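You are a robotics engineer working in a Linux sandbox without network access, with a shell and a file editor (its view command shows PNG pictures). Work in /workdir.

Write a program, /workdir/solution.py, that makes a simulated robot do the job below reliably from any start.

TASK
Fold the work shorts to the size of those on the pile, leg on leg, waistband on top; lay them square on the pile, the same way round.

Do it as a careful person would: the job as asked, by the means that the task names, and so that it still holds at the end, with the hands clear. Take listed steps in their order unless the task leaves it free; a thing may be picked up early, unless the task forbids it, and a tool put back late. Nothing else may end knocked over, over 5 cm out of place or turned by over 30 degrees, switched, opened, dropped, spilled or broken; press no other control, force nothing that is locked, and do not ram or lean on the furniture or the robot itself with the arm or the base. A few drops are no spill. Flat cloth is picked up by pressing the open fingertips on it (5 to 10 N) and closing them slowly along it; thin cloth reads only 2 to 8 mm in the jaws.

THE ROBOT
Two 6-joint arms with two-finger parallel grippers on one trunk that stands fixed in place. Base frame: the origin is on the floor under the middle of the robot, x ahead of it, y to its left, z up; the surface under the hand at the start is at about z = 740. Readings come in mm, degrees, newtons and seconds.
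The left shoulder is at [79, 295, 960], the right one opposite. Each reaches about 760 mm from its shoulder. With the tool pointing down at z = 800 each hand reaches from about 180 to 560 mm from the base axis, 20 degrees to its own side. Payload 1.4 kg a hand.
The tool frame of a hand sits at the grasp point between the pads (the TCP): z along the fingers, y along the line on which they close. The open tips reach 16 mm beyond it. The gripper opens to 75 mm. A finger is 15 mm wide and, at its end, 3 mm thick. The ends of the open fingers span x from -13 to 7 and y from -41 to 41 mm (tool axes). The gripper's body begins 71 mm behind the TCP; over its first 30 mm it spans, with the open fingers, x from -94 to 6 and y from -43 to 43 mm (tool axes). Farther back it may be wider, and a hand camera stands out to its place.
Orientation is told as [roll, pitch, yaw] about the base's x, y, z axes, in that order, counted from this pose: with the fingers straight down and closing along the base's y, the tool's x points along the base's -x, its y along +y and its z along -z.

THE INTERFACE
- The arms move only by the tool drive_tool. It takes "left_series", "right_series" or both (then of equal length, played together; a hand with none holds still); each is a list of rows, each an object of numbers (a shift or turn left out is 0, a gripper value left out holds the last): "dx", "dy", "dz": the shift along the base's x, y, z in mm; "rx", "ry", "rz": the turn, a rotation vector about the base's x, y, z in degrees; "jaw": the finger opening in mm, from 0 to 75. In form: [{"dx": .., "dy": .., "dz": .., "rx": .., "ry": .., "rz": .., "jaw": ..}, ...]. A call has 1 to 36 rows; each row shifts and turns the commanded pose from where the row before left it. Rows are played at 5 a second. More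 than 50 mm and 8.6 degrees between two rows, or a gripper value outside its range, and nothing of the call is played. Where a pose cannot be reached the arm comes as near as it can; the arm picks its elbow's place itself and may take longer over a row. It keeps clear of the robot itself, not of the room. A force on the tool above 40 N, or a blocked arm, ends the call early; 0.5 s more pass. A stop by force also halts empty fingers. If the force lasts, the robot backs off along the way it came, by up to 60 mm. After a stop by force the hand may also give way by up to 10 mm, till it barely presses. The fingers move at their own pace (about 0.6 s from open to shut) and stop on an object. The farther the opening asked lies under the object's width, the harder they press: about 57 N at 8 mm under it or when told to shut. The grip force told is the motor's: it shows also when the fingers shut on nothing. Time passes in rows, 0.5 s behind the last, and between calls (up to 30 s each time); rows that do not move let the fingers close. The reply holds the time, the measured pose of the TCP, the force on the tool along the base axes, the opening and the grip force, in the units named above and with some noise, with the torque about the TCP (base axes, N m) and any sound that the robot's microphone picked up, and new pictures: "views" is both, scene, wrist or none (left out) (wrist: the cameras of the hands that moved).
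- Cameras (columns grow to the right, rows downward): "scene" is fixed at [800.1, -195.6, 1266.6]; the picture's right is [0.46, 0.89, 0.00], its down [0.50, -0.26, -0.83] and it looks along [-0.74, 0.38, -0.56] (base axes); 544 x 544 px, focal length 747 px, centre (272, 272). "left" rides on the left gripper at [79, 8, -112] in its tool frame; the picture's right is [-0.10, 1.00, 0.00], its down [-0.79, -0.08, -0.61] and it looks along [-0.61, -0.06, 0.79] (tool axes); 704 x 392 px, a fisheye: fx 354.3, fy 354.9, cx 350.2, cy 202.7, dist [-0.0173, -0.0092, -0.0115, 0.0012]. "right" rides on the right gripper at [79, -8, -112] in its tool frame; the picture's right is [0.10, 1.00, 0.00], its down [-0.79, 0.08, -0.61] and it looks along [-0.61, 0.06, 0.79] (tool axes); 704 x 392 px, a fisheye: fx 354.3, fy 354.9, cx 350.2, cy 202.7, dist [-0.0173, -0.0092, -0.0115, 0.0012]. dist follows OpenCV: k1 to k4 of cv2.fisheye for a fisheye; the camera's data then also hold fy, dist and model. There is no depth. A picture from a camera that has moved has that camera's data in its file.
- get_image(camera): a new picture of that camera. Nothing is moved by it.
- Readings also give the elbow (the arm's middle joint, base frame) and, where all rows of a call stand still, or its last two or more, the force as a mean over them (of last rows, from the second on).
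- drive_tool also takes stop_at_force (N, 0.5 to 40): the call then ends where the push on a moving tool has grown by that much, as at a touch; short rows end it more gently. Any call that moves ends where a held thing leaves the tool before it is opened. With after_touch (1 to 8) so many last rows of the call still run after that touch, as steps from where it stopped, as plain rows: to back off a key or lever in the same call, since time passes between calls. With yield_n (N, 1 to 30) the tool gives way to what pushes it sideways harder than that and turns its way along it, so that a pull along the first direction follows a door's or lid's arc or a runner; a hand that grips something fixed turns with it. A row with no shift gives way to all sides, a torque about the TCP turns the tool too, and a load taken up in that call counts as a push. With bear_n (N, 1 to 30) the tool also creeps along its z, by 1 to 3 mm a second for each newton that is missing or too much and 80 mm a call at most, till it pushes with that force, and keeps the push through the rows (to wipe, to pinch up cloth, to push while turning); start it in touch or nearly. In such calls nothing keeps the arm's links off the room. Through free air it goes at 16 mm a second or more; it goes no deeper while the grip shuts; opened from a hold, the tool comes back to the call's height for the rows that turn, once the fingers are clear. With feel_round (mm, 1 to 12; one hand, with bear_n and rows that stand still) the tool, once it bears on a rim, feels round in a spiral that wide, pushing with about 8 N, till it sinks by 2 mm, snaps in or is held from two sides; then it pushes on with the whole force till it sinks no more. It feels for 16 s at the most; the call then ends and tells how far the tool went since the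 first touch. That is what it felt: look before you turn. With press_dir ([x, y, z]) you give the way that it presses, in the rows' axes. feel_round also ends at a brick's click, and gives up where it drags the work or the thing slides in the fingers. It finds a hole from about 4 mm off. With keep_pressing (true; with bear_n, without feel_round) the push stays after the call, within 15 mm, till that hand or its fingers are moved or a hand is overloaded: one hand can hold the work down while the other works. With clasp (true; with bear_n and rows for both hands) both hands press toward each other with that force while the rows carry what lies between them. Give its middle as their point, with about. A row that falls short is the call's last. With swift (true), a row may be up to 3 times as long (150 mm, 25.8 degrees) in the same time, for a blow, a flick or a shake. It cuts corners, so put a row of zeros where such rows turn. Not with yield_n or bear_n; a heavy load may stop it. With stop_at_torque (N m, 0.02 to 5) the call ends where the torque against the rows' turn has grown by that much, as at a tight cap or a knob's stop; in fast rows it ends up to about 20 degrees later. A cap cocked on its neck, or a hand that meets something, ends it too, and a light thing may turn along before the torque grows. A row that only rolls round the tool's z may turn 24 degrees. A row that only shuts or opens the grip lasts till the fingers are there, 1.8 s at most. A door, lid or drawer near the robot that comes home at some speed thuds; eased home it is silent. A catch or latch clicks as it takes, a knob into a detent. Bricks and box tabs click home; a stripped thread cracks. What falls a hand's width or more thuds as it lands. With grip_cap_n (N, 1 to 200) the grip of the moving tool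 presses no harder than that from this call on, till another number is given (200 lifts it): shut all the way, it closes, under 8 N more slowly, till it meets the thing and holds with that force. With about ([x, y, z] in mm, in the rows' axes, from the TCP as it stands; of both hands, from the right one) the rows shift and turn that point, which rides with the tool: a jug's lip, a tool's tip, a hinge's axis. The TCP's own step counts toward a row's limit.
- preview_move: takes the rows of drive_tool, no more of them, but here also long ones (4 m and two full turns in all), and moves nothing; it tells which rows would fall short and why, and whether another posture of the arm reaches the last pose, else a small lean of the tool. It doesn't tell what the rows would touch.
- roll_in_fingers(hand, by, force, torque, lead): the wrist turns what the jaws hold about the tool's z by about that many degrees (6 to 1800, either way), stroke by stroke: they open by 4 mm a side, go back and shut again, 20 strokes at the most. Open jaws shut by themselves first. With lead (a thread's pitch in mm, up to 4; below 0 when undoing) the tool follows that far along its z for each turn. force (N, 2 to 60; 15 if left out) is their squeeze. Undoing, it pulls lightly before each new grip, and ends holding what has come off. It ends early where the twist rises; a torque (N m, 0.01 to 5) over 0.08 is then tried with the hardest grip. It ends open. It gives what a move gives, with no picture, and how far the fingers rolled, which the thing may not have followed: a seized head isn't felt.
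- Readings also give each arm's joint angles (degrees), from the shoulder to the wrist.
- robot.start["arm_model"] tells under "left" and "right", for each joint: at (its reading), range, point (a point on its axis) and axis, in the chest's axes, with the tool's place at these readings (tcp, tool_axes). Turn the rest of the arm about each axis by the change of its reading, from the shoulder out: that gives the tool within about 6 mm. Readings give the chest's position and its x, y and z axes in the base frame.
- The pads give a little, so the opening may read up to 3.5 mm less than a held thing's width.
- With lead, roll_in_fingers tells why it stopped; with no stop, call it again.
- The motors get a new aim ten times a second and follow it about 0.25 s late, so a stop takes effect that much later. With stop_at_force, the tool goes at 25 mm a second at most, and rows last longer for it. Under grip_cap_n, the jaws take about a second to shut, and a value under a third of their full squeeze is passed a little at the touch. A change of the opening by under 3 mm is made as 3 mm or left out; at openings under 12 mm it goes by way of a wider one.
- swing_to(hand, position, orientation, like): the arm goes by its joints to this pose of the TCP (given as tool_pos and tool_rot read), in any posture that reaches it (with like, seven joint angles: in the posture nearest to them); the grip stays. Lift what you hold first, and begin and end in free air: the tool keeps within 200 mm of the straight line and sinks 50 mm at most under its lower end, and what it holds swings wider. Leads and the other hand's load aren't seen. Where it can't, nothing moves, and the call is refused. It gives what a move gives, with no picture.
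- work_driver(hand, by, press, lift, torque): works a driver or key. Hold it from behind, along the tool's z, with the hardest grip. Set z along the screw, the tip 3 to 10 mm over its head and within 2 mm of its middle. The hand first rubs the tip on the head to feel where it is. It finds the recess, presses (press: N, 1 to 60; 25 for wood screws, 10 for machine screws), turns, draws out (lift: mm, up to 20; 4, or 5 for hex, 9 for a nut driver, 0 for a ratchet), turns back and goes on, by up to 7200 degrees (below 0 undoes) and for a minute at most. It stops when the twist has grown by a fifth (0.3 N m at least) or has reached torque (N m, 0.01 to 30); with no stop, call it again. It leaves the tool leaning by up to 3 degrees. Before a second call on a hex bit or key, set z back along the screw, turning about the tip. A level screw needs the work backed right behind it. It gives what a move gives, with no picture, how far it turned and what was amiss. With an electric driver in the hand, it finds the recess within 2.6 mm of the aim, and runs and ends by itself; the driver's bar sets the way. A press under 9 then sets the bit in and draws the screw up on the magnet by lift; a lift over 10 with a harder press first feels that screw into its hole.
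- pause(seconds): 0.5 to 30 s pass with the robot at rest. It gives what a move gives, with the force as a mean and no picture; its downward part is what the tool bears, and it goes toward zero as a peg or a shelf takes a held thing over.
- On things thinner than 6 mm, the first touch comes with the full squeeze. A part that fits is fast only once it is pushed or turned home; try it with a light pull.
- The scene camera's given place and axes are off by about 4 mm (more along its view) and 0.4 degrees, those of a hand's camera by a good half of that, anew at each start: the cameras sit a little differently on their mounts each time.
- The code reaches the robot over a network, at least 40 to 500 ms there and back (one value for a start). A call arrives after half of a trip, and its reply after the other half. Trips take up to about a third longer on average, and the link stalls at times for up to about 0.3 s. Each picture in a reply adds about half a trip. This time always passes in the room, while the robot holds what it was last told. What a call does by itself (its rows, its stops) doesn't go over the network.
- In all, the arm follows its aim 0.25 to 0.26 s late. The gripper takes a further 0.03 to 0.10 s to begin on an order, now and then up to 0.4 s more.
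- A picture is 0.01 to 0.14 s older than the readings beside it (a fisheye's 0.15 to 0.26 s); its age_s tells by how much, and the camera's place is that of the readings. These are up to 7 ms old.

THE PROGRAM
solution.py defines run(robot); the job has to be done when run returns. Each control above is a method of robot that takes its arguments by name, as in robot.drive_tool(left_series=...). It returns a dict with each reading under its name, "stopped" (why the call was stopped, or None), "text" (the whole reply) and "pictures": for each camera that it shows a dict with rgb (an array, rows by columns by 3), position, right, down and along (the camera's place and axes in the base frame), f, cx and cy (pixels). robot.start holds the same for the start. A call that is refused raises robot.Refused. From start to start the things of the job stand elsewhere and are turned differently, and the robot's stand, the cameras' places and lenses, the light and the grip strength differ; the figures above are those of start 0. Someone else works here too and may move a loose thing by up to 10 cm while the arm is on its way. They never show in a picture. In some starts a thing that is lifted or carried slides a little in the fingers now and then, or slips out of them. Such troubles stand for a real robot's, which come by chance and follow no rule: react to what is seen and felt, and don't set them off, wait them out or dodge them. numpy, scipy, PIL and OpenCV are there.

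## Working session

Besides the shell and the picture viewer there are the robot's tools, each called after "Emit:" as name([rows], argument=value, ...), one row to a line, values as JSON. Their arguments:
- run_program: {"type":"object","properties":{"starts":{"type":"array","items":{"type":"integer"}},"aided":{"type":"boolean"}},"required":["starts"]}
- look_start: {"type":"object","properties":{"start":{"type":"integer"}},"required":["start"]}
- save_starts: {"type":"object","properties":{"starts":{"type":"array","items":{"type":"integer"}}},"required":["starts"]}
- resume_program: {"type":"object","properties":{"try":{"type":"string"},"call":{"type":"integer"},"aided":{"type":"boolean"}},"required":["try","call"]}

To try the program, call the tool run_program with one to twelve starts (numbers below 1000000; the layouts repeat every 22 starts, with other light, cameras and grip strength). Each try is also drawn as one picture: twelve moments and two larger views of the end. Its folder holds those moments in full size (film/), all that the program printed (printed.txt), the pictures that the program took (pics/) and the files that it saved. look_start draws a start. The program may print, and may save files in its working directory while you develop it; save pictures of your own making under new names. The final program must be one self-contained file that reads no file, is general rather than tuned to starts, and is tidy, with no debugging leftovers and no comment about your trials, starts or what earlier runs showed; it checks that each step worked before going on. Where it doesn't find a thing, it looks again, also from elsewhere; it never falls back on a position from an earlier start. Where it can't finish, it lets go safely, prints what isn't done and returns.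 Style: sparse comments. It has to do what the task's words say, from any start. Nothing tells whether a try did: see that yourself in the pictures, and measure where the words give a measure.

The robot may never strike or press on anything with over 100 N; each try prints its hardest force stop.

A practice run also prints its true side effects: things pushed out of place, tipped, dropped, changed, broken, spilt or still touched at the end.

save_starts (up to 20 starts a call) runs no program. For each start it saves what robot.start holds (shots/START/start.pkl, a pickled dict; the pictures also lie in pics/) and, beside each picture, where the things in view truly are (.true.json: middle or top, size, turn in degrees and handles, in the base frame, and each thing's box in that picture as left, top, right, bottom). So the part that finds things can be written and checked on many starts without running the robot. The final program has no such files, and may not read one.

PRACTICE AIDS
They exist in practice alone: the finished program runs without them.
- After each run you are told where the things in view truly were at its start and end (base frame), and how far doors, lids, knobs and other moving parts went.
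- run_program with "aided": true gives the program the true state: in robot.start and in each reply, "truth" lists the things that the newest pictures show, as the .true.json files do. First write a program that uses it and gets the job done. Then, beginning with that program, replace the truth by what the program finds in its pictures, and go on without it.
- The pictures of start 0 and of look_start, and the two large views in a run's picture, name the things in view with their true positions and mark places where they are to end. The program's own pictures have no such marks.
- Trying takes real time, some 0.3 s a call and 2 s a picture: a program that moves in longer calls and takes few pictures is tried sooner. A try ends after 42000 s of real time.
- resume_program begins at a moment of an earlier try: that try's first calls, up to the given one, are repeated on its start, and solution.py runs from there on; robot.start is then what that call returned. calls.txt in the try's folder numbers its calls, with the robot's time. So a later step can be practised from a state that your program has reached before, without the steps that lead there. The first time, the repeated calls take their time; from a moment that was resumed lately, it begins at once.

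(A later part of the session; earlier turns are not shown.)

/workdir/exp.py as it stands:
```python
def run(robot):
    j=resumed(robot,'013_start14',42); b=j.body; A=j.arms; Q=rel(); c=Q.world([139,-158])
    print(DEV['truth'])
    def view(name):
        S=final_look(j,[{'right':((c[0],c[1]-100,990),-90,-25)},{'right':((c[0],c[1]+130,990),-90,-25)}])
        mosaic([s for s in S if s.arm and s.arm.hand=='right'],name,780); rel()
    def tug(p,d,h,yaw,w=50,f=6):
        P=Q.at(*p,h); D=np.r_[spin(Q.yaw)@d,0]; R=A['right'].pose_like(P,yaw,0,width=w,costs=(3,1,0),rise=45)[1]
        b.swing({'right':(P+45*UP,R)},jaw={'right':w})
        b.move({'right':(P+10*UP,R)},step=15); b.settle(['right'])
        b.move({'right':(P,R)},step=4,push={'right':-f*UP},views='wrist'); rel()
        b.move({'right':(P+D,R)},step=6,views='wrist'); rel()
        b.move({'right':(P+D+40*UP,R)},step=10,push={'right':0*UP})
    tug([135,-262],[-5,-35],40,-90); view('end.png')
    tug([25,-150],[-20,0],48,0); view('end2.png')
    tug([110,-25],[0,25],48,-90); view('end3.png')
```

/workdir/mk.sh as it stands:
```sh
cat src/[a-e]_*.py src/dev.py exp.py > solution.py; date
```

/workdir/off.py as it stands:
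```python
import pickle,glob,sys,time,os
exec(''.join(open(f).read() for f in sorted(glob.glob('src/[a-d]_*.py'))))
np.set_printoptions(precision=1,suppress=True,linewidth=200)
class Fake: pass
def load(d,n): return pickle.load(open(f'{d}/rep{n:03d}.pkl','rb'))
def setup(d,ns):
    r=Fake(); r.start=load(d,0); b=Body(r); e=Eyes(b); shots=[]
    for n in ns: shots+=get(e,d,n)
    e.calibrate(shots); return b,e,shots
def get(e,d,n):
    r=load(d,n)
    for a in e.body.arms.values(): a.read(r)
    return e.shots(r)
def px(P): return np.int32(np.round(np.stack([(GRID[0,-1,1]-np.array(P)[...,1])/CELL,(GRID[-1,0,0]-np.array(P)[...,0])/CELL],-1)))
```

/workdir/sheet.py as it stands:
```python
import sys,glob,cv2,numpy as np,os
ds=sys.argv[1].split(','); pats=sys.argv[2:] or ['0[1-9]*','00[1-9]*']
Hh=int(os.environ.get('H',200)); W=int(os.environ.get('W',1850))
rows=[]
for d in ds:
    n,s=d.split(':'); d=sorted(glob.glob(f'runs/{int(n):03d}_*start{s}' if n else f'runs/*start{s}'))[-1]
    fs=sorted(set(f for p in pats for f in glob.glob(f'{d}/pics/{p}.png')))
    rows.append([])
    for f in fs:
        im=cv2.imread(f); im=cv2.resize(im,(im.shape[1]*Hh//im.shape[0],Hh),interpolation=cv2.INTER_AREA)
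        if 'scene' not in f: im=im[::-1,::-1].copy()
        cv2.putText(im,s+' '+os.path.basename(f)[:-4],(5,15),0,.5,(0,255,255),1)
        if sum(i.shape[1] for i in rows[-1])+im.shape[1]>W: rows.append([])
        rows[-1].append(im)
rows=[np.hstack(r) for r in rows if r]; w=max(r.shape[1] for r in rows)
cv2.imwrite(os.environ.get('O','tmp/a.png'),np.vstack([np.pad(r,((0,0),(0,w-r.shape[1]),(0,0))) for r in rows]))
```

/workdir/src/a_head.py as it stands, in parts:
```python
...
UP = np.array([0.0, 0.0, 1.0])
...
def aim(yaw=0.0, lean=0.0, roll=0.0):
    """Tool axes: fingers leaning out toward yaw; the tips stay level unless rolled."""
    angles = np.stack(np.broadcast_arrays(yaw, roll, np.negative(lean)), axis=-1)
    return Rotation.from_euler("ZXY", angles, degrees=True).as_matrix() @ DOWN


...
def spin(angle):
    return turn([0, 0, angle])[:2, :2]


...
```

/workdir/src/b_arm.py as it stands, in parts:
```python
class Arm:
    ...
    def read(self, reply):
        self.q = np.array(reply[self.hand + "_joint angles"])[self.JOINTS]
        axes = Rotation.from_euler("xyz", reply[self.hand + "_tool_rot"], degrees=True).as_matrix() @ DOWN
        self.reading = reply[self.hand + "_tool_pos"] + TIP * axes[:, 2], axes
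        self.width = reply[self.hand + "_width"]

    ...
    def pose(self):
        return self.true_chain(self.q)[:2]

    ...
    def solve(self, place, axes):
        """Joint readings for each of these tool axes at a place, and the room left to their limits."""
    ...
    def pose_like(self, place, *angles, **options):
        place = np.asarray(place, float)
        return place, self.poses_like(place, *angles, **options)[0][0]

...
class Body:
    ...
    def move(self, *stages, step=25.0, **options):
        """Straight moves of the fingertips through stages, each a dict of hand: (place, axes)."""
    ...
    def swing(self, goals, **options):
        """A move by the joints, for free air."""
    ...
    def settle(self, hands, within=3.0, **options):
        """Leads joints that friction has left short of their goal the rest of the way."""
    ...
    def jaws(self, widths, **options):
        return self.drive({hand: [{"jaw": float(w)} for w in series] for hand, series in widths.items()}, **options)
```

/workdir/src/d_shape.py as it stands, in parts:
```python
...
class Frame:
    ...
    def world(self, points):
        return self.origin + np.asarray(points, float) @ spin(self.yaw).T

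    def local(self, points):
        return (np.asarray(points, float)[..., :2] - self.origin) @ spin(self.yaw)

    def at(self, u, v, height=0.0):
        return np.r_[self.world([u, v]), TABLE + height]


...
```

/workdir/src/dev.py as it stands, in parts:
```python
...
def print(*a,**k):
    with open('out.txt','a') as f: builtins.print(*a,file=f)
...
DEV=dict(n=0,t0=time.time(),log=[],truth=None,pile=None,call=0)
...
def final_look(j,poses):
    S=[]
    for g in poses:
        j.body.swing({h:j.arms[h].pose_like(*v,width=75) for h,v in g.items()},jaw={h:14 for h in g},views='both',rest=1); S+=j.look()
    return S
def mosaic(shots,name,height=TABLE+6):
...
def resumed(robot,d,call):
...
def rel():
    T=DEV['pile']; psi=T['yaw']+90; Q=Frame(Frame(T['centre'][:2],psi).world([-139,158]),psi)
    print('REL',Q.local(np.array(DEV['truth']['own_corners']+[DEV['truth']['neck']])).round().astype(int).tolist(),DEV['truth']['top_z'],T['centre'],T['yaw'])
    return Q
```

```bash
cd /workdir && cat runs/014_start14/out.txt | cut -c1-600; sed -i "s/R=A\['right'\].pose_like(P,yaw,0,/R=A['right'].pose_like(P,yaw,8,/" exp.py; python3 - <<'EOF'
exec(open('/workdir/off.py').read())
b,e,sh=setup('runs/013_start14',range(4)); a=b.arms['right']
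print(a.limits)
for yaw in (-90,-88,-80,-70,-45,0,90):
  for lean in (0,10,20): print(yaw,lean,*a.solve(np.array([422,-670,780.]),aim(yaw,lean)))
EOF
```

```text
   T [[190, 297, 747], [190, -337, 746], [670, -218, 747], [669, 175, 751]] neck [670 -20 742] top 758.0 open 1.0
   T [[511, -632, 774], [476, -659, 774], [585, -517, 790], [576, -518, 773]] neck [ 553 -339  762] top 803.0 open 0.32
REL [[220, -262], [185, -288], [298, -150], [289, -150], [273, 29]] 803.0 [426.0, -531.0, 764.0] -88.0
{'name': 'work shorts', 'centre': [414.0, -485.0, 781.0], 'corners': [[286.0, -376.0, 786.0], [310.0, -651.0, 784.0], [511.0, -632.0, 774.0], [554.0, -336.0, 771.0]], 'top_z': 803.0, 'own_corners': [[511.0, -632.0, 774.0], [476.0, -659.0, 774.0], [585.0, -517.0, 790.0], [576.0, -518.0, 773.0]], 'lies_open': 0.32, 'neck': [553.0, -339.0, 762.0]}
#43 t 135.5 real 815 rows 7 gap 283 
    r [ 425.5 -637.1  825.9] err[-0.  -2.   0.9][ 0.2 -0.3 -0.7] F[-6.6, 6.5, -0.3] w50.1 g0.1
   T [[511, -632, 774], [476, -659, 774], [585, -517, 790], [576, -518, 773]] neck [ 553 -339  762] top 803.0 open 0.32
#44 t 136.8 real 816 rows 3 gap 283 
    r [ 422.4 -636.   790.7] err[-3.1 -0.9  0.8][ 0.3  0.4 -0.4] F[2.7, -1.9, 1.2] w50.1 g0.1
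   T [[511, -632, 774], [476, -659, 774], [585, -517, 790], [576, -518, 773]] neck [ 553 -339  762] top 803.0 open 0.32
#45 t 137.6 real 816 rows 1 gap 283 
    r [ 425.2 -636.4  788.4] err[-0.3 -1.4 -1.6][-0.1 -0.  -0.1] F[-1.1, -0.2, 0.2] w50.1 g0.1
   T [[511, -632, 774], [476, -659, 774], [585, -517, 790], [576, -518, 773]] neck [ 553 -339  762] top 803.0 open 0.32
#46 t 138.8 real 821 rows 3 gap 283 
    r [ 421.1 -633.8  773.9] err[-4.4  1.2 -6.1][ 0.4  0.9 -0. ] F[3.4, -4.6, 9.2] w50.1 g0.1
   T [[510, -633, 774], [476, -660, 774], [585, -517, 790], [576, -518, 773]] neck [ 553 -339  762] top 803.0 open 0.32
REL [[219, -263], [184, -289], [298, -150], [289, -150], [273, 29]] 803.0 [426.0, -531.0, 764.0] -88.0
[[-146.  -86.    4.  -86.    4. -116.]
 [ 171.  116.  173.   86.  176.  116.]]
-90 0 [[-48.5  81.7  13.   84.7  91.7  42. ]] [-10.]
-90 10 [[-46.2  68.   39.   65.1  98.5  43.9]] [6.1]
-90 20 [[-43.6  56.8  61.3  47.1 105.9  45.1]] [22.]
-88 0 [[-48.4  81.7  13.   84.7  91.7  40.1]] [-10.5]
-88 10 [[-46.1  68.   39.   64.9  98.3  41.9]] [6.1]
-88 20 [[-43.7  56.5  61.9  46.3 105.4  43. ]] [22.6]
-80 0 [[-47.8  81.8  13.   84.6  91.7  32.6]] [-12.3]
-80 10 [[-46.   68.   39.1  64.   97.2  34.1]] [6.1]
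-80 20 [[-43.9  55.5  64.1  43.4 103.2  34.9]] [24.7]
-70 0 [[-47.1  81.8  13.   84.6  91.7  23.3]] [-14.]
-70 10 [[-45.8  68.   39.1  63.1  95.7  24.3]] [6.2]
-70 20 [[-44.3  54.5  66.1  40.6 100.1  24.8]] [26.7]
-45 0 [[-45.2  81.9  13.   84.5  91.7   0.2]] [-15.8]
-45 10 [[-45.3  68.   39.2  62.2  91.6   0.2]] [6.2]
-45 20 [[-45.3  53.5  68.2  37.8  91.4   0.2]] [28.8]
0 0 [[-42.   81.7  13.   84.7  91.7 -41.5]] [-9.7]
0 10 [[-44.4  68.   38.9  65.3  84.6 -43.5]] [6.1]
0 20 [[-47.   57.   60.8  47.7  77.1 -44.7]] [21.7]
90 0 [[ -41.6   57.7   60.1   61.7   91.7 -131.2]] [-15.2]
90 10 [[ -44.3   69.    37.1   80.4   84.6 -134.3]] [-18.3]
90 20 [[ -46.8   81.6   13.    99.8   78.2 -138.1]] [-22.1]
```

```bash
cd /workdir && sed -i "s/pose_like(P,yaw,8,/pose_like(P,yaw,14 if p[1]<-200 else 0,/" exp.py; sh mk.sh
```

```text
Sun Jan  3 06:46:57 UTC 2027
```

Emit:
resume_program(try="013_start14", call=42, aided=true)

```text
start 14: the program ran to its end; ended at 178 s after 22 calls; force stops 0; side effects: none; picture: runs/015_start14/film.png
truly, at the start (base frame, mm): work shorts middle [428.0, -20.0, 743.0], its own corners (two of the hem, then the upper outer ends) [[190.0, 297.0, 747.0], [190.0, -337.0, 746.0], [670.0, -218.0, 747.0], [669.0, 175.0, 751.0]], the middle of its top edge [670.0, -20.0, 742.0], 100% lying open
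truly, at the end (base frame, mm): work shorts middle [410.0, -484.0, 780.0], its own corners (two of the hem, then the upper outer ends) [[509.0, -635.0, 775.0], [475.0, -660.0, 774.0], [574.0, -515.0, 795.0], [570.0, -520.0, 777.0]], the middle of its top edge [551.0, -340.0, 766.0], 32% lying open; folded work shorts middle [426.0, -531.0, 764.0], turned -88.0 degrees; folded work shorts middle [431.0, -525.0, 748.0], turned -91.0 degrees
```

```bash
cd /workdir; grep -v "   T " runs/015_start14/out.txt | cut -c1-200; ls runs/015_start14/pics | grep png | tail -20; H=260 python3 sheet.py 15:14 '*right'
```

```text
REL [[220, -262], [185, -288], [298, -150], [289, -150], [273, 29]] 803.0 [426.0, -531.0, 764.0] -88.0
{'name': 'work shorts', 'centre': [414.0, -485.0, 781.0], 'corners': [[286.0, -376.0, 786.0], [310.0, -651.0, 784.0], [511.0, -632.0, 774.0], [554.0, -336.0, 771.0]], 'top_z': 803.0, 'own_corners': [[
#43 t 135.1 real 9 rows 7 gap 279 
    r [ 424.7 -631.8  827.1] err[-0.9  3.2  2.1][ 1.3 -0.4 -0.8] F[-6.2, 5.3, -0.6] w50.1 g0.1
#44 t 136.3 real 10 rows 3 gap 279 
    r [ 423.7 -637.2  796.8] err[-1.8 -2.1  6.8][-0.3 -0.1 -0.2] F[1.0, -0.2, 1.7] w50.1 g0.1
#45 t 137.1 real 10 rows 1 gap 278 
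    r [ 428.5 -638.   792.9] err[ 3. -3.  3.][-0.8 -0.7  0.1] F[-1.2, -0.1, 2.3] w50.1 g0.1
#46 t 138.4 real 19 rows 3 gap 278 
    r [ 420.3 -631.7  775.1] err[-5.3  3.4 -4.9][ 0.7  1.  -0. ] F[1.2, -2.0, 8.3] w50.1 g0.1
REL [[218, -264], [183, -289], [298, -150], [289, -150], [273, 29]] 803.0 [426.0, -531.0, 764.0] -88.0
#47 t 140.3 real 46 rows 6 gap 283 
    r [ 418.4 -643.4  774.3] err[-3.3 26.8 -5.7][5.1 1.  1.1] F[-5.0, 8.4, 4.9] w50.1 g0.0
REL [[218, -266], [183, -289], [298, -150], [290, -150], [273, 29]] 804.0 [426.0, -531.0, 764.0] -88.0
#48 t 142.0 real 62 rows 5 gap 284 
    r [ 427.5 -671.3  822.6] err[ 5.7 -1.1  2.6][ 0.3 -1.2  0.1] F[-2.3, 1.9, -1.1] w50.1 g0.1
#49 t 143.9 real 65 rows 6 gap 307 
    r [ 424.1 -635.8  986.7] err[-1.8 -4.8 -3.3][-1.2  0.2  0. ] F[2.1, -2.6, 0.2] w14.1 g0.1
#50 t 146.6 real 68 rows 7 gap 248 
    r [ 424.9 -399.7  986.7] err[-1.   1.3 -3.4][0.5 1.  0.4] F[4.5, -4.6, 1.9] w14.1 g0.1
REL [[218, -265], [184, -288], [298, -149], [290, -149], [273, 30]] 804.0 [426.0, -532.0, 764.0] -88.0
#51 t 151.0 real 71 rows 14 gap 279 
    r [ 311.6 -522.1  833.5] err[-0.2  4.9  0.5][ 0.8 -0.1 -2.2] F[-0.3, 1.4, 1.3] w50.1 g0.1
#52 t 152.2 real 72 rows 3 gap 278 
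    r [ 309.9 -525.7  800. ] err[-1.8  1.3  2. ][ 0.3  0.2 -0.1] F[0.2, 0.6, 2.0] w50.1 g0.0
#53 t 153.4 real 81 rows 3 gap 277 
    r [ 308.7 -526.   782.8] err[-3.   0.9 -5.2][0.1 0.1 0. ] F[0.3, 0.6, 4.5] w50.1 g0.1
REL [[218, -265], [184, -288], [297, -150], [289, -149], [273, 30]] 802.0 [426.0, -532.0, 764.0] -88.0
#54 t 155.1 real 98 rows 4 gap 280 
    r [ 295.5 -527.1  780. ] err[ 3.8  0.6 -8. ][ 0.2 -0.5 -0.4] F[5.3, -2.1, 3.0] w50.1 g0.1
REL [[218, -265], [184, -288], [287, -153], [283, -152], [271, 30]] 797.0 [426.0, -532.0, 764.0] -88.0
#55 t 156.7 real 109 rows 5 gap 282 
    r [ 291.5 -527.5  823.3] err[-0.2  0.1 -4.7][ 0.5  0.3 -0.3] F[-0.6, 1.0, -2.3] w50.1 g0.1
#56 t 160.8 real 112 rows 17 gap 308 
    r [ 423.4 -633.4  994. ] err[-2.5 -2.4  4. ][-1.  -0.1  0.5] F[-5.0, 7.5, -4.0] w14.1 g0.1
#57 t 163.5 real 114 rows 7 gap 245 
    r [ 422.6 -397.4  985.6] err[-3.4  3.5 -4.4][0.5 1.2 0.5] F[5.0, -4.5, 2.0] w14.1 g0.0
REL [[218, -265], [184, -288], [288, -153], [283, -152], [271, 30]] 798.0 [426.0, -532.0, 764.0] -88.0
#58 t 166.1 real 116 rows 5 gap 146 
    r [ 382.6 -391.2  830.7] err[-9.8  7.9 -2.3][2.4 1.8 0.3] F[3.9, -2.3, -0.5] w50.1 g0.0
#59 t 167.3 real 117 rows 3 gap 156 
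    r [ 390.7 -397.2  799.5] err[-1.6  1.9  1.5][-0.   0.5  0.3] F[-0.2, -1.5, 1.1] w50.1 g0.0
#60 t 168.6 real 121 rows 3 gap 164 
    r [ 386.3 -398.7  780.2] err[-5.9  0.3 -7.8][-0.4  1.2  0.1] F[0.4, 0.5, 2.9] w50.1 g0.1
REL [[218, -265], [184, -288], [287, -153], [283, -152], [271, 30]] 797.0 [426.0, -532.0, 764.0] -88.0
#61 t 170.2 real 135 rows 5 gap 150 
    r [ 386.5 -385.3  778.5] err[ -4.8 -11.2  -9.5][-2.5  1.3 -0.5] F[3.3, -3.5, 2.2] w50.1 g0.1
REL [[218, -266], [183, -289], [287, -146], [283, -152], [271, 28]] 798.0 [426.0, -531.0, 764.0] -88.0
#62 t 171.9 real 146 rows 5 gap 128 
    r [ 388.4 -376.7  821.8] err[-3.  -2.6 -6.2][-1.2  0.8 -0.1] F[-0.9, -1.3, -3.4] w50.1 g0.0
#63 t 174.4 real 149 rows 9 gap 308 
    r [ 423.2 -634.8  993.7] err[-2.7 -3.9  3.8][-0.9 -0.2 -0.8] F[-5.2, 7.5, -3.4] w14.1 g0.1
#64 t 177.3 real 151 rows 7 gap 237 
    r [ 424.1 -400.9  984.9] err[-1.8  0.  -5.1][0.6 1.3 0.3] F[5.2, -3.6, 2.9] w14.1 g0.0
REL [[218, -265], [183, -289], [287, -147], [283, -152], [271, 29]] 797.0 [426.0, -531.0, 764.0] -88.0
060_right.png
060_scene.png
065_right.png
066_right.png
068_right.png
068_scene.png
069_right.png
069_scene.png
072_right.png
073_right.png
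076_right.png
076_scene.png
077_right.png
077_scene.png
080_right.png
081_right.png
083_right.png
083_scene.png
084_right.png
084_scene.png
```

View /workdir/tmp/a.png

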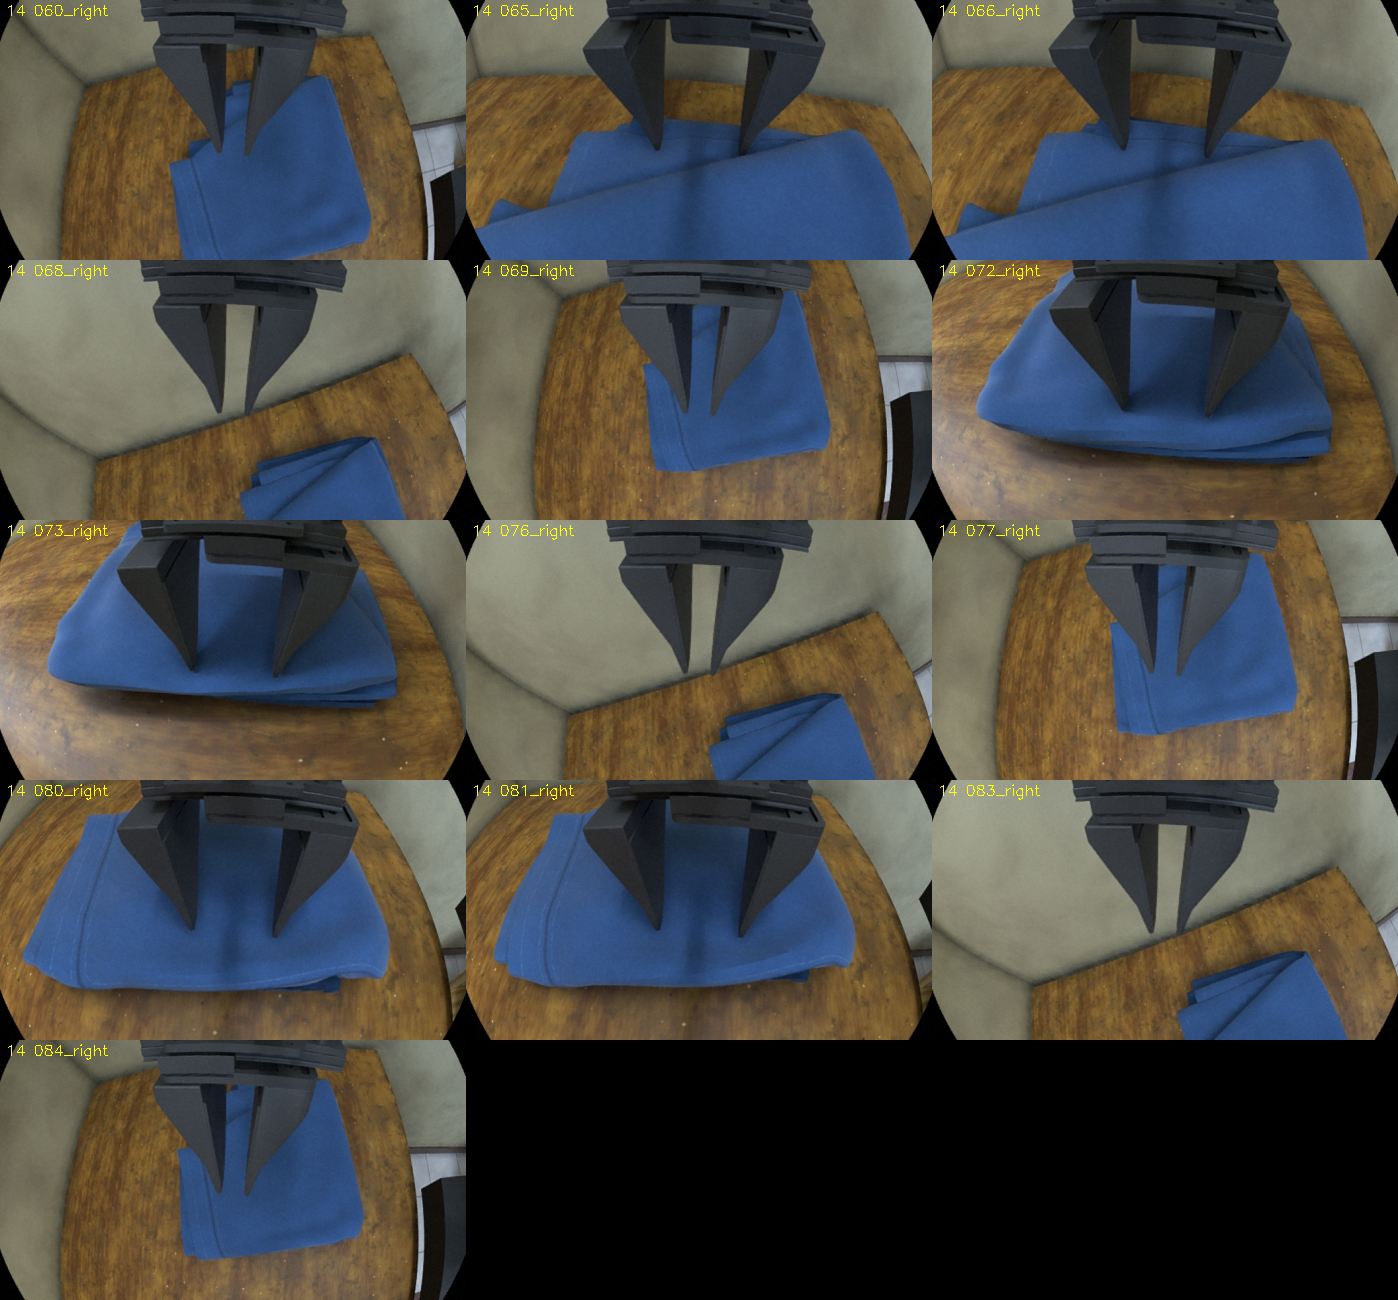

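```bash
cd /workdir && cat > exp.py <<'EOF'
def run(robot):
    j=resumed(robot,'013_start14',42); b=j.body; A=j.arms; Q=rel(); c=Q.world([139,-158]); a=A['right']
    def view(name):
        S=final_look(j,[{'right':((c[0],c[1]-40,990),-90,-25)},{'right':((c[0],c[1]+130,990),-90,-25)}])
        mosaic([s for s in S if s.arm and s.arm.hand=='right'],name,780); rel()
    def tug(p,d,h,yaw,lean,w=40,f=3):
        P=Q.at(*p,h); D=np.r_[spin(Q.yaw)@d,0]; R=a.pose_like(P,yaw,lean,width=w,costs=(3,1,0),rise=45)[1]; e=D/np.linalg.norm(D)
        b.swing({'right':(P+45*UP,R)},jaw={'right':w})
        b.move({'right':(P+10*UP,R)},step=15); b.settle(['right'])
        b.move({'right':(P,R)},step=4,push={'right':-f*UP},views='wrist'); rel(); p0=a.pose()[0]
        for k in range(1,5):
            b.move({'right':(P+D*min(k/3,1)+k*.01*e,R)},step=4,views='wrist',push={'right':-f*UP+e*1.2*k}); rel(); print('moved',a.pose()[0]-p0)
            if (a.pose()[0]-p0)@e>D@e-3: break
        b.move({'right':(a.pose()[0]+40*UP,R)},step=10,push={'right':0*UP})
    tug([150,-258],[-5,-35],35,-90,14); view('end.png')
EOF
sh mk.sh
```

```text
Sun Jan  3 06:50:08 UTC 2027
```

Emit:
resume_program(try="013_start14", call=42, aided=true)

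```text
start 14: the program ran to its end; ended at 148 s after 10 calls; force stops 0; side effects: none; picture: runs/016_start14/film.png
truly, at the start (base frame, mm): work shorts middle [428.0, -20.0, 743.0], its own corners (two of the hem, then the upper outer ends) [[190.0, 297.0, 747.0], [190.0, -337.0, 746.0], [670.0, -218.0, 747.0], [669.0, 175.0, 751.0]], the middle of its top edge [670.0, -20.0, 742.0], 100% lying open
truly, at the end (base frame, mm): work shorts middle [414.0, -485.0, 781.0], its own corners (two of the hem, then the upper outer ends) [[510.0, -636.0, 775.0], [476.0, -662.0, 774.0], [585.0, -517.0, 790.0], [577.0, -518.0, 773.0]], the middle of its top edge [553.0, -339.0, 762.0], 32% lying open; folded work shorts middle [426.0, -531.0, 764.0], turned -88.0 degrees; folded work shorts middle [431.0, -525.0, 748.0], turned -91.0 degrees
```

```bash
cd /workdir; grep -v "   T " runs/016_start14/out.txt | cut -c1-200;  H=260 python3 sheet.py 16:14 '*right'
```

```text
REL [[220, -262], [185, -288], [298, -150], [289, -150], [273, 29]] 803.0 [426.0, -531.0, 764.0] -88.0
#43 t 134.6 real 7 rows 7 gap 279 
    r [ 439.2 -626.9  821.2] err[-1.2  3.6  1.2][ 1.3 -0.5 -0.6] F[-7.3, 6.0, -0.9] w40.1 g0.1
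#44 t 135.8 real 8 rows 3 gap 279 
    r [ 438.4 -632.3  792. ] err[-2.  -1.8  7. ][-0.2 -0.2  0. ] F[0.9, -0.2, 1.7] w40.1 g0.1
#45 t 136.7 real 11 rows 1 gap 278 
    r [ 440.8 -632.   782.2] err[ 0.4 -1.5 -2.8][-0.1 -0.1  0.1] F[-8.6, 5.6, 0.4] w40.1 g0.1
#46 t 138.0 real 20 rows 3 gap 278 
    r [ 438.6 -630.3  775.7] err[-1.8  0.2  0.7][ 0.1  0.2 -0.2] F[-0.2, -1.0, 5.7] w40.1 g0.1
REL [[218, -264], [185, -288], [298, -150], [289, -150], [273, 29]] 803.0 [426.0, -531.0, 764.0] -88.0
#47 t 139.3 real 31 rows 3 gap 280 
    r [ 437.7 -639.7  776.3] err[-1.5  2.6  1.3][0.2 0.6 0.1] F[-5.5, 6.8, 2.6] w40.1 g0.0
REL [[219, -265], [184, -289], [298, -150], [290, -150], [273, 29]] 803.0 [426.0, -531.0, 764.0] -88.0
moved [-0.9 -9.3  0.6]
#48 t 140.6 real 40 rows 3 gap 283 
    r [ 436.4 -659.9  774.6] err[-1.4 -5.9 -0.3][-0.8 -0.2 -0.8] F[-7.0, 7.5, 1.6] w40.1 g0.1
REL [[219, -266], [184, -292], [298, -150], [290, -150], [273, 29]] 804.0 [426.0, -531.0, 764.0] -88.0
moved [ -2.2 -29.6  -1. ]
#49 t 141.9 real 48 rows 3 gap 287 
    r [ 432.9 -683.8  774.1] err[ -3.7 -18.1  -0.9][-2.8 -0.6 -1.5] F[-6.8, 7.0, 0.4] w40.1 g0.0
REL [[219, -266], [184, -291], [298, -150], [290, -150], [273, 29]] 803.0 [426.0, -531.0, 764.0] -88.0
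moved [ -5.6 -53.4  -1.6]
#50 t 143.6 real 49 rows 5 gap 288 
    r [ 437.4 -689.2  821. ] err[ 4.6 -5.5  6.9][-1.7 -1.2 -0.4] F[-5.6, 4.9, 0.5] w40.1 g0.0
#51 t 145.6 real 51 rows 7 gap 302 
    r [ 426.2 -568.5  983.5] err[ 0.2  2.5 -6.5][-0.   0.9 -0.1] F[3.5, -3.9, 1.6] w14.1 g0.1
#52 t 148.1 real 54 rows 6 gap 240 
    r [ 427.6 -400.3  987.3] err[ 1.6  0.6 -2.7][0.1 0.1 0.6] F[4.5, -4.8, 2.1] w14.1 g0.1
REL [[219, -266], [184, -291], [298, -150], [290, -150], [273, 29]] 804.0 [426.0, -531.0, 764.0] -88.0
```

```bash
cd /workdir && sed -i "s/tug(\[150,-258\],\[-5,-35\],35,-90,14)/tug([150,-255],[-5,-35],35,-90,14,f=6)/" exp.py && sh mk.sh
```

```text
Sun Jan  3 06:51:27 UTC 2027
```

Emit:
resume_program(try="013_start14", call=42, aided=true)

```text
start 14: the program ran to its end; ended at 149 s after 11 calls; force stops 0; side effects: none; picture: runs/017_start14/film.png
truly, at the start (base frame, mm): work shorts middle [428.0, -20.0, 743.0], its own corners (two of the hem, then the upper outer ends) [[190.0, 297.0, 747.0], [190.0, -337.0, 746.0], [670.0, -218.0, 747.0], [669.0, 175.0, 751.0]], the middle of its top edge [670.0, -20.0, 742.0], 100% lying open
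truly, at the end (base frame, mm): work shorts middle [414.0, -488.0, 780.0], its own corners (two of the hem, then the upper outer ends) [[508.0, -648.0, 779.0], [475.0, -665.0, 774.0], [585.0, -518.0, 790.0], [577.0, -519.0, 773.0]], the middle of its top edge [553.0, -340.0, 763.0], 32% lying open; folded work shorts middle [426.0, -532.0, 764.0], turned -88.0 degrees; folded work shorts middle [431.0, -525.0, 748.0], turned -91.0 degrees
```

```bash
cd /workdir; grep -v "   T " runs/017_start14/out.txt | cut -c1-200;  H=260 python3 sheet.py 17:14 '*right'
```

```text
REL [[220, -262], [185, -288], [298, -150], [289, -150], [273, 29]] 803.0 [426.0, -531.0, 764.0] -88.0
#43 t 134.3 real 7 rows 7 gap 278 
    r [ 441.  -624.8  821.2] err[0.7 2.8 1.2][ 1.3 -0.6 -0.7] F[-6.7, 5.4, -0.8] w40.1 g0.1
#44 t 135.5 real 7 rows 3 gap 279 
    r [ 438.8 -630.   792.3] err[-1.5 -2.5  7.3][-0.1 -0.2 -0.3] F[0.9, -0.2, 1.7] w40.1 g0.1
#45 t 136.3 real 9 rows 1 gap 278 
    r [ 442.2 -629.5  786.6] err[ 1.9 -1.9  1.6][-0.3 -0.5  0. ] F[-1.7, 0.3, 2.1] w40.1 g0.1
#46 t 137.6 real 18 rows 3 gap 278 
    r [ 437.3 -625.8  774.1] err[-2.9  1.7 -0.8][0.4 0.5 0.1] F[3.2, -3.3, 11.6] w40.1 g0.1
REL [[218, -264], [185, -288], [298, -150], [290, -150], [273, 29]] 803.0 [426.0, -531.0, 764.0] -88.0
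#47 t 138.9 real 27 rows 3 gap 279 
    r [ 435.3 -630.4  775.4] err[-3.7  8.8  0.4][1.5 0.8 0.3] F[-5.3, 7.3, 6.1] w40.1 g0.0
REL [[218, -264], [184, -289], [298, -150], [290, -150], [273, 29]] 803.0 [426.0, -531.0, 764.0] -88.0
moved [-2.  -4.6  1.3]
#48 t 140.3 real 40 rows 3 gap 281 
    r [ 435.2 -637.9  774.8] err[-2.6 13.1 -0.1][2.5 0.8 0.7] F[-7.0, 9.7, 5.8] w40.1 g0.1
REL [[219, -266], [184, -289], [298, -149], [290, -149], [273, 29]] 804.0 [426.0, -532.0, 764.0] -88.0
moved [ -2.1 -12.1   0.7]
#49 t 141.6 real 51 rows 3 gap 284 
    r [ 434.2 -655.7  775. ] err[-2.3  7.   0.1][1.8 0.1 0.4] F[-5.1, 8.6, 5.3] w40.1 g0.2
REL [[218, -278], [183, -291], [299, -150], [290, -149], [273, 29]] 803.0 [426.0, -532.0, 764.0] -88.0
moved [ -3.1 -29.9   0.9]
#50 t 142.5 real 58 rows 1 gap 286 
    r [ 431.7 -670.6  773.3] err[-4.8 -7.9 -1.7][-0.6 -0.  -0.7] F[-4.1, 5.5, 4.6] w40.1 g0.0
REL [[217, -277], [183, -293], [298, -150], [290, -149], [273, 29]] 803.0 [426.0, -532.0, 764.0] -88.0
moved [ -5.6 -44.8  -0.9]
#51 t 144.0 real 65 rows 4 gap 287 
    r [ 430.3 -672.5  804.2] err[-1.3 -1.9 -9. ][-0.3  0.1 -0.5] F[-2.1, 1.6, -1.7] w40.1 g0.0
#52 t 146.1 real 67 rows 7 gap 303 
    r [ 426.4 -573.1  985.1] err[ 0.5 -2.2 -4.9][-0.   0.7  0.1] F[4.2, -6.3, 2.4] w14.1 g0.1
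#53 t 148.6 real 69 rows 6 gap 248 
    r [ 426.9 -400.   985.1] err[ 0.9  1.  -4.9][0.4 0.8 0.4] F[4.2, -3.3, 2.3] w14.1 g0.0
REL [[217, -277], [183, -293], [298, -150], [290, -150], [273, 29]] 803.0 [426.0, -532.0, 764.0] -88.0
```

```bash
cd /workdir && cat > exp.py <<'EOF'
def run(robot):
    j=resumed(robot,'013_start14',42); b=j.body; A=j.arms; Q=rel(); c=Q.world([139,-158]); a=A['right']
    def view(name):
        S=final_look(j,[{'right':((c[0],c[1]-40,990),-90,-25)},{'right':((c[0],c[1]+130,990),-90,-25)}])
        mosaic([s for s in S if s.arm and s.arm.hand=='right'],name,780); rel(); print(Q.local(DEV['truth']['corners']))
    def tug(p,d,h,yaw,lean,w=40,f=7):
        P=Q.at(*p,h); D=np.r_[spin(Q.yaw)@d,0]; R=a.pose_like(P,yaw,lean,width=w,costs=(3,1,0),rise=45)[1]; e=D/np.linalg.norm(D)
        b.swing({'right':(P+45*UP,R)},jaw={'right':w})
        b.move({'right':(P+10*UP,R)},step=15); b.settle(['right'])
        b.move({'right':(P,R)},step=4,push={'right':-f*UP},views='wrist'); rel(); p0=a.pose()[0]
        b.jaws({'right':[(w+14)/2,14,0,0]},views='wrist'); rel()
        b.move({'right':(P+15*UP,R)},step=6,push={'right':1*UP}); rel()
        b.move({'right':(P+D+12*UP,R)},step=6,views='wrist',push={'right':.5*UP+e*1.5}); rel(); print('moved',a.pose()[0]-p0)
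        b.move({'right':(P+D,R)},step=6,push={'right':-2*UP}); rel()
        b.jaws({'right':[20,w,w+20]},views='wrist'); rel()
        b.move({'right':(P+D+40*UP,R)},step=10,push={'right':0*UP},views='wrist')
    print(Q.local(DEV['truth']['corners']))
    tug([150,-256],[-5,-35],35,-90,14,45); view('end.png')
EOF
sh mk.sh
```

```text
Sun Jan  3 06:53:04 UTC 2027
```

Emit:
resume_program(try="013_start14", call=42, aided=true)

```text
start 14: the program ran to its end; ended at 158 s after 12 calls; force stops 0; side effects: none; picture: runs/018_start14/film.png
truly, at the start (base frame, mm): work shorts middle [428.0, -20.0, 743.0], its own corners (two of the hem, then the upper outer ends) [[190.0, 297.0, 747.0], [190.0, -337.0, 746.0], [670.0, -218.0, 747.0], [669.0, 175.0, 751.0]], the middle of its top edge [670.0, -20.0, 742.0], 100% lying open
truly, at the end (base frame, mm): work shorts middle [417.0, -496.0, 781.0], its own corners (two of the hem, then the upper outer ends) [[514.0, -655.0, 774.0], [475.0, -662.0, 774.0], [586.0, -519.0, 793.0], [580.0, -519.0, 772.0]], the middle of its top edge [549.0, -343.0, 762.0], 32% lying open; folded work shorts middle [426.0, -531.0, 764.0], turned -88.0 degrees; folded work shorts middle [431.0, -525.0, 748.0], turned -91.0 degrees
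```

```bash
cd /workdir; grep -v "   T " runs/018_start14/out.txt | cut -c1-200;  H=260 python3 sheet.py 18:14 '*right'
```

```text
REL [[220, -262], [185, -288], [298, -150], [289, -150], [273, 29]] 803.0 [426.0, -531.0, 764.0] -88.0
[[   4.5    1.8]
 [  18.9 -273.9]
 [ 220.4 -261.9]
 [ 273.7   32.4]]
#43 t 134.7 real 7 rows 7 gap 277 
    r [ 440.7 -625.8  821. ] err[0.3 2.8 1. ][ 1.5 -0.4 -0.6] F[-6.9, 5.6, -0.8] w45.1 g0.1
#44 t 136.0 real 8 rows 3 gap 277 
    r [ 438.9 -631.5  792.8] err[-1.4 -2.9  7.8][-0.2 -0.2 -0.1] F[1.0, -0.2, 1.7] w45.1 g0.1
#45 t 136.8 real 10 rows 1 gap 276 
    r [ 441.8 -630.4  787. ] err[ 1.5 -1.9  2.1][-0.3 -0.4  0.1] F[-1.2, -0.3, 2.3] w45.1 g0.1
#46 t 138.1 real 18 rows 3 gap 277 
    r [ 437.2 -627.5  774.6] err[-3.1  1.1 -0.4][ 0.4  0.4 -0.2] F[1.1, -2.3, 11.1] w45.1 g0.1
REL [[219, -263], [185, -288], [298, -150], [290, -150], [273, 29]] 803.0 [426.0, -531.0, 764.0] -88.0
#47 t 145.1 real 75 rows 4 gap 287 
    r [ 436.2 -626.8  773.7] err[-4.1  1.7 -1.2][ 0.3  0.7 -0. ] F[2.3, -3.6, 12.3] w5.9 g9.8
REL [[200, -268], [184, -289], [298, -150], [290, -150], [273, 29]] 803.0 [426.0, -531.0, 764.0] -88.0
#48 t 146.9 real 88 rows 3 gap 286 
    r [ 436.3 -625.6  785.5] err[-4.   2.9 -4.5][ 0.6  1.1 -0.1] F[0.9, -0.5, -1.6] w3.2 g58.4
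REL [[197, -266], [184, -289], [298, -150], [290, -150], [273, 29]] 803.0 [426.0, -531.0, 764.0] -88.0
#49 t 148.8 real 100 rows 6 gap 293 
    r [ 436.5 -662.   793. ] err[-0.1  1.6  6. ][-0.1 -0.  -0.2] F[-8.3, 8.7, -0.6] w3.2 g58.1
REL [[198, -297], [184, -290], [299, -152], [293, -151], [268, 26]] 808.0 [426.0, -531.0, 764.0] -88.0
moved [ -0.7 -34.6  18.4]
#50 t 149.9 real 107 rows 2 gap 293 
    r [ 437.7 -658.9  779.9] err[1.2 4.8 4.9][ 0.7 -0.6  0.2] F[1.3, -0.1, 3.7] w3.2 g57.7
REL [[198, -298], [183, -291], [299, -152], [293, -151], [268, 26]] 804.0 [426.0, -531.0, 764.0] -88.0
#51 t 151.1 real 116 rows 3 gap 277 
    r [ 439.8 -660.   776.6] err[3.3 3.7 1.6][ 0.5 -1.1  0.2] F[0.6, 0.9, 2.9] w64.5 g0.0
REL [[223, -285], [183, -291], [299, -152], [293, -151], [268, 26]] 803.0 [426.0, -531.0, 764.0] -88.0
#52 t 152.8 real 125 rows 5 gap 277 
    r [ 442.4 -662.4  818.7] err[5.9 1.2 3.8][ 0.2 -1.4  0.1] F[-4.5, 4.3, -1.5] w64.6 g0.0
#53 t 155.0 real 127 rows 7 gap 304 
    r [ 424.5 -572.1  984.6] err[-1.4 -1.2 -5.4][-0.   1.2  0. ] F[3.9, -5.4, 2.7] w13.9 g0.1
#54 t 157.6 real 130 rows 6 gap 240 
    r [ 424.8 -399.7  986. ] err[-1.2  1.3 -4. ][0.6 0.7 0.4] F[4.6, -3.0, 1.7] w13.9 g0.1
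REL [[223, -285], [183, -291], [299, -152], [293, -151], [268, 26]] 803.0 [426.0, -531.0, 764.0] -88.0
[[   6.1   -9.3]
 [  19.8 -275.9]
 [ 222.6 -285. ]
 [ 269.6   28.6]]
```

View /workdir/tmp/a.png

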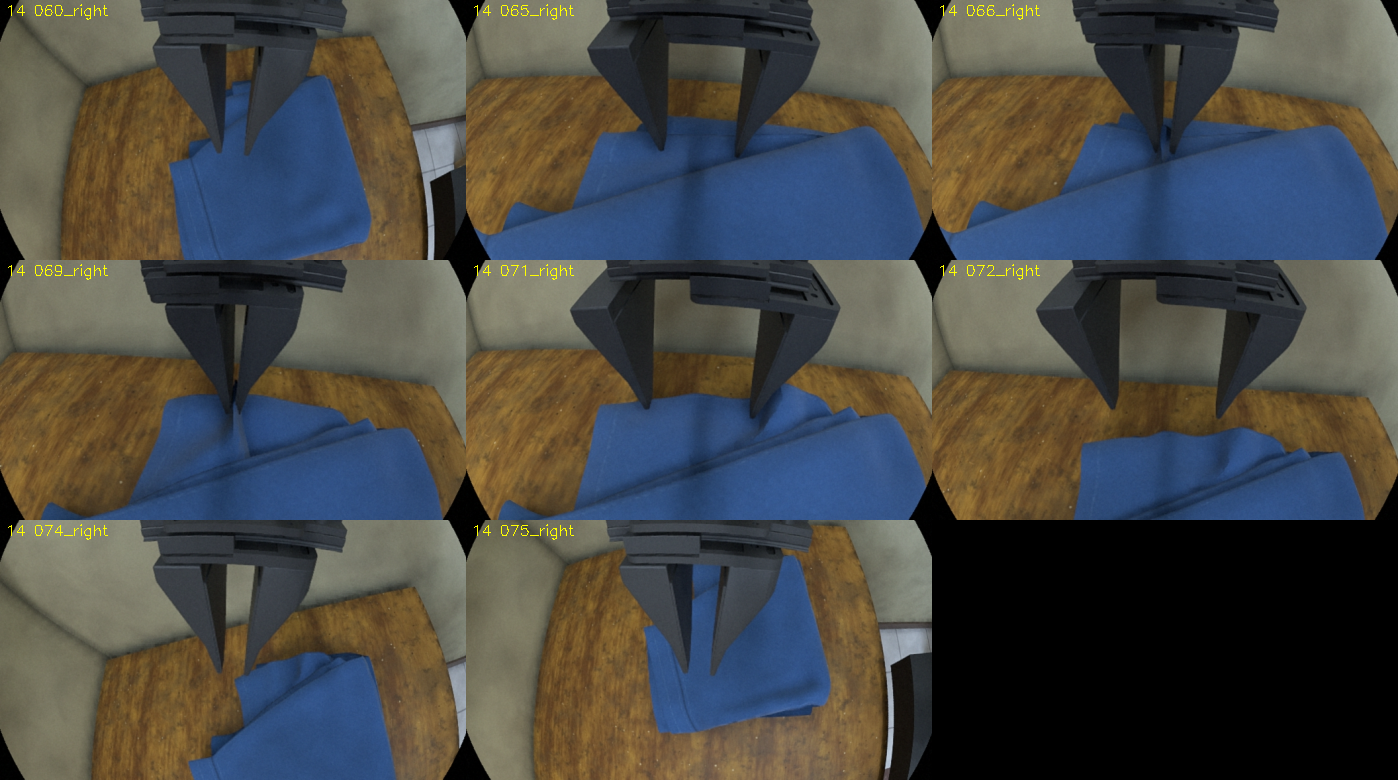

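```bash
cd /workdir && for d in runs/01[123]_start*; do echo -n "$d: "; python3 - $d <<'EOF'
import sys,re
L=open(sys.argv[1]+'/out.txt').read().split('\n'); out=[]
for l in L:
    m=re.match(r'    ([lr]) \[(.*?)\] err\[(.*?)\].* F\[(.*?)\] w(\S+)',l)
    if re.match(r'^\[\d+, \d+(, \d+)?\]',l): out.append(l)
    if m and float(m[4].split(',')[2])>5.5 and float(m[5])>40 and float(m[2].split()[2])<775: out.append(f"{m[1]}{float(m[2].split()[2]):.0f}")
print(*out)
EOF
done; sed -n 45,70p runs/013_start2/out.txt | cut -c1-160
```

```text
runs/011_start14: [10, 171, 49] l746 r739
runs/011_start15: r742 [33, 198, 56] l745 r744
runs/011_start2: [32, 154, 0] l760 r741
runs/011_start3: [103, 143, 9] l745 r738
runs/011_start5: r740 [72, 197, 86] l743 r741
runs/011_start8: [62, 202, 134] l740 r739
runs/012_start14: r739 [0, 159, 0] l748 r740 r740
runs/012_start15: r742 [32, 188, 75] l744 r744 r749
runs/012_start2: r742 [34, 153, 0] l760 r741 r744
runs/012_start3: r737 [110, 110, 70] l746 r738 r739
runs/012_start5: r739 [94, 207, 36] l741 r741 r742
runs/012_start8: r738 [42, 199, 162] l741 r740 r742
runs/013_start14: r739 [0, 163, 29] l743 r739 [201, 0] l744 r738
runs/013_start15: r744 [40, 181, 70] l745 r744 [175, 0] l746 r743
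runs/013_start2: r742 [33, 161, 0] l760 r742 [230, 0] l747 r744
runs/013_start3: r736 [104, 139, 0] l751 r738 [247, 0] l748 r738
runs/013_start5: r739 [76, 184, 140] l745 r741 [212, 0] l745 r742
runs/013_start8: r738 [34, 179, 149] l739 r740 [186, 0] l744 r740
    r [261.7 -19.8 788.1] err[-0.3 -0.8  1.1][ 0.3 -0.1 -0.2] F[0.6, -0.1, 2.1] w74.5 g0.1
    l [640.2 -24.  789.5] err[-4.8 -5.   2.5][ 0.3  0.6 -0.8] F[-7.7, 5.9, 0.8] w75.0 g0.1
   T [[193, 269, 744], [192, -306, 744], [651, -214, 745], [650, 169, 750]] neck [666 -20 742] top 778.0 open 0.94
[33, 161, 0]
#14 t 41.6 real 166 rows 3 gap 45 
    l [643.7 -25.7 764. ] err[-1.3 -6.8 12.1][-0.5 -0.4 -0.5] F[-0.3, -0.1, 3.2] w75.0 g0.0
    r [259.2 -20.8 754.7] err[-2.8 -2.   2.7][-0.3  0.3 -0.1] F[0.9, -0.4, 1.3] w71.5 g0.1
   T [[193, 269, 744], [192, -306, 744], [651, -215, 745], [650, 170, 750]] neck [667 -20 742] top 778.0 open 0.94
#15 t 42.6 real 178 rows 1 gap 46 
    r [260.4 -19.7 750.5] err[-1.6 -0.9 -1.5][-0.1  0.1  0.1] F[-3.5, -4.1, 1.8] w71.5 g0.0
    l [647.4 -26.6 763.2] err[ 2.5 -7.7 11.3][-1.  -1.3 -0.4] F[-6.3, 2.1, 5.5] w75.0 g0.0
   T [[192, 269, 744], [192, -305, 744], [654, -218, 745], [655, 170, 749]] neck [671 -21 742] top 774.0 open 0.95
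#16 t 43.9 real 191 rows 3 gap 47 
    l [647.2 -27.  760. ] err[ 2.3 -8.1 18.1][-1.2 -1.3 -0.4] F[-1.4, -0.8, 13.6] w75.0 g0.1
    r [262.2 -19.6 741.9] err[ 0.2 -0.8 -0.1][-0.2 -0.4  0.2] F[-0.1, -0.2, 7.8] w71.5 g0.1
   T [[192, 268, 744], [191, -305, 744], [656, -219, 745], [657, 170, 749]] neck [672 -21 742] top 773.0 open 0.96
#17 t 51.6 real 289 rows 6 gap 46 
    r [264.8 -18.9 741.6] err[ 2.8 -0.1 -0.4][-0.1 -1.   0.5] F[2.2, -0.7, 11.5] w3.5 g50.2
    l [649.4 -27.  759.9] err[ 4.5 -8.1 18. ][-1.5 -1.8 -0.3] F[-0.8, -1.0, 12.5] w7.2 g13.6
   T [[178, 234, 744], [178, -271, 744], [663, -189, 746], [663, 136, 751]] neck [666 -30 760] top 777.0 open 0.86
#18 t 53.4 real 312 rows 4 gap 38 
    l [647.1 -24.9 770. ] err[ 2.1 -6.  -2. ][-0.9 -0.9  0. ] F[0.4, -0.2, -2.8] w6.8 g11.9
    r [264.4 -19.  768.5] err[ 2.3 -0.2 -3.5][-0.4 -0.3  0.5] F[1.1, 0.0, -2.5] w3.5 g50.0
   T [[176, 232, 744], [178, -270, 743], [664, -185, 747], [661, 137, 752]] neck [663 -27 763] top 800.0 open 0.86
PLAN {'right': ([272.0, -49.0, 870.0], [6.0, -6.0, 0.0]), 'left': ([647.0, -10.0, 850.0], [-8.0, 46.0, -6.0])}
PLAN {'right': ([302.0, -109.0, 1022.0], [11.0, 3.0, 18.0]), 'left': ([662.0, -12.0, 962.0], [1.0, 55.0, -18.0])}
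```

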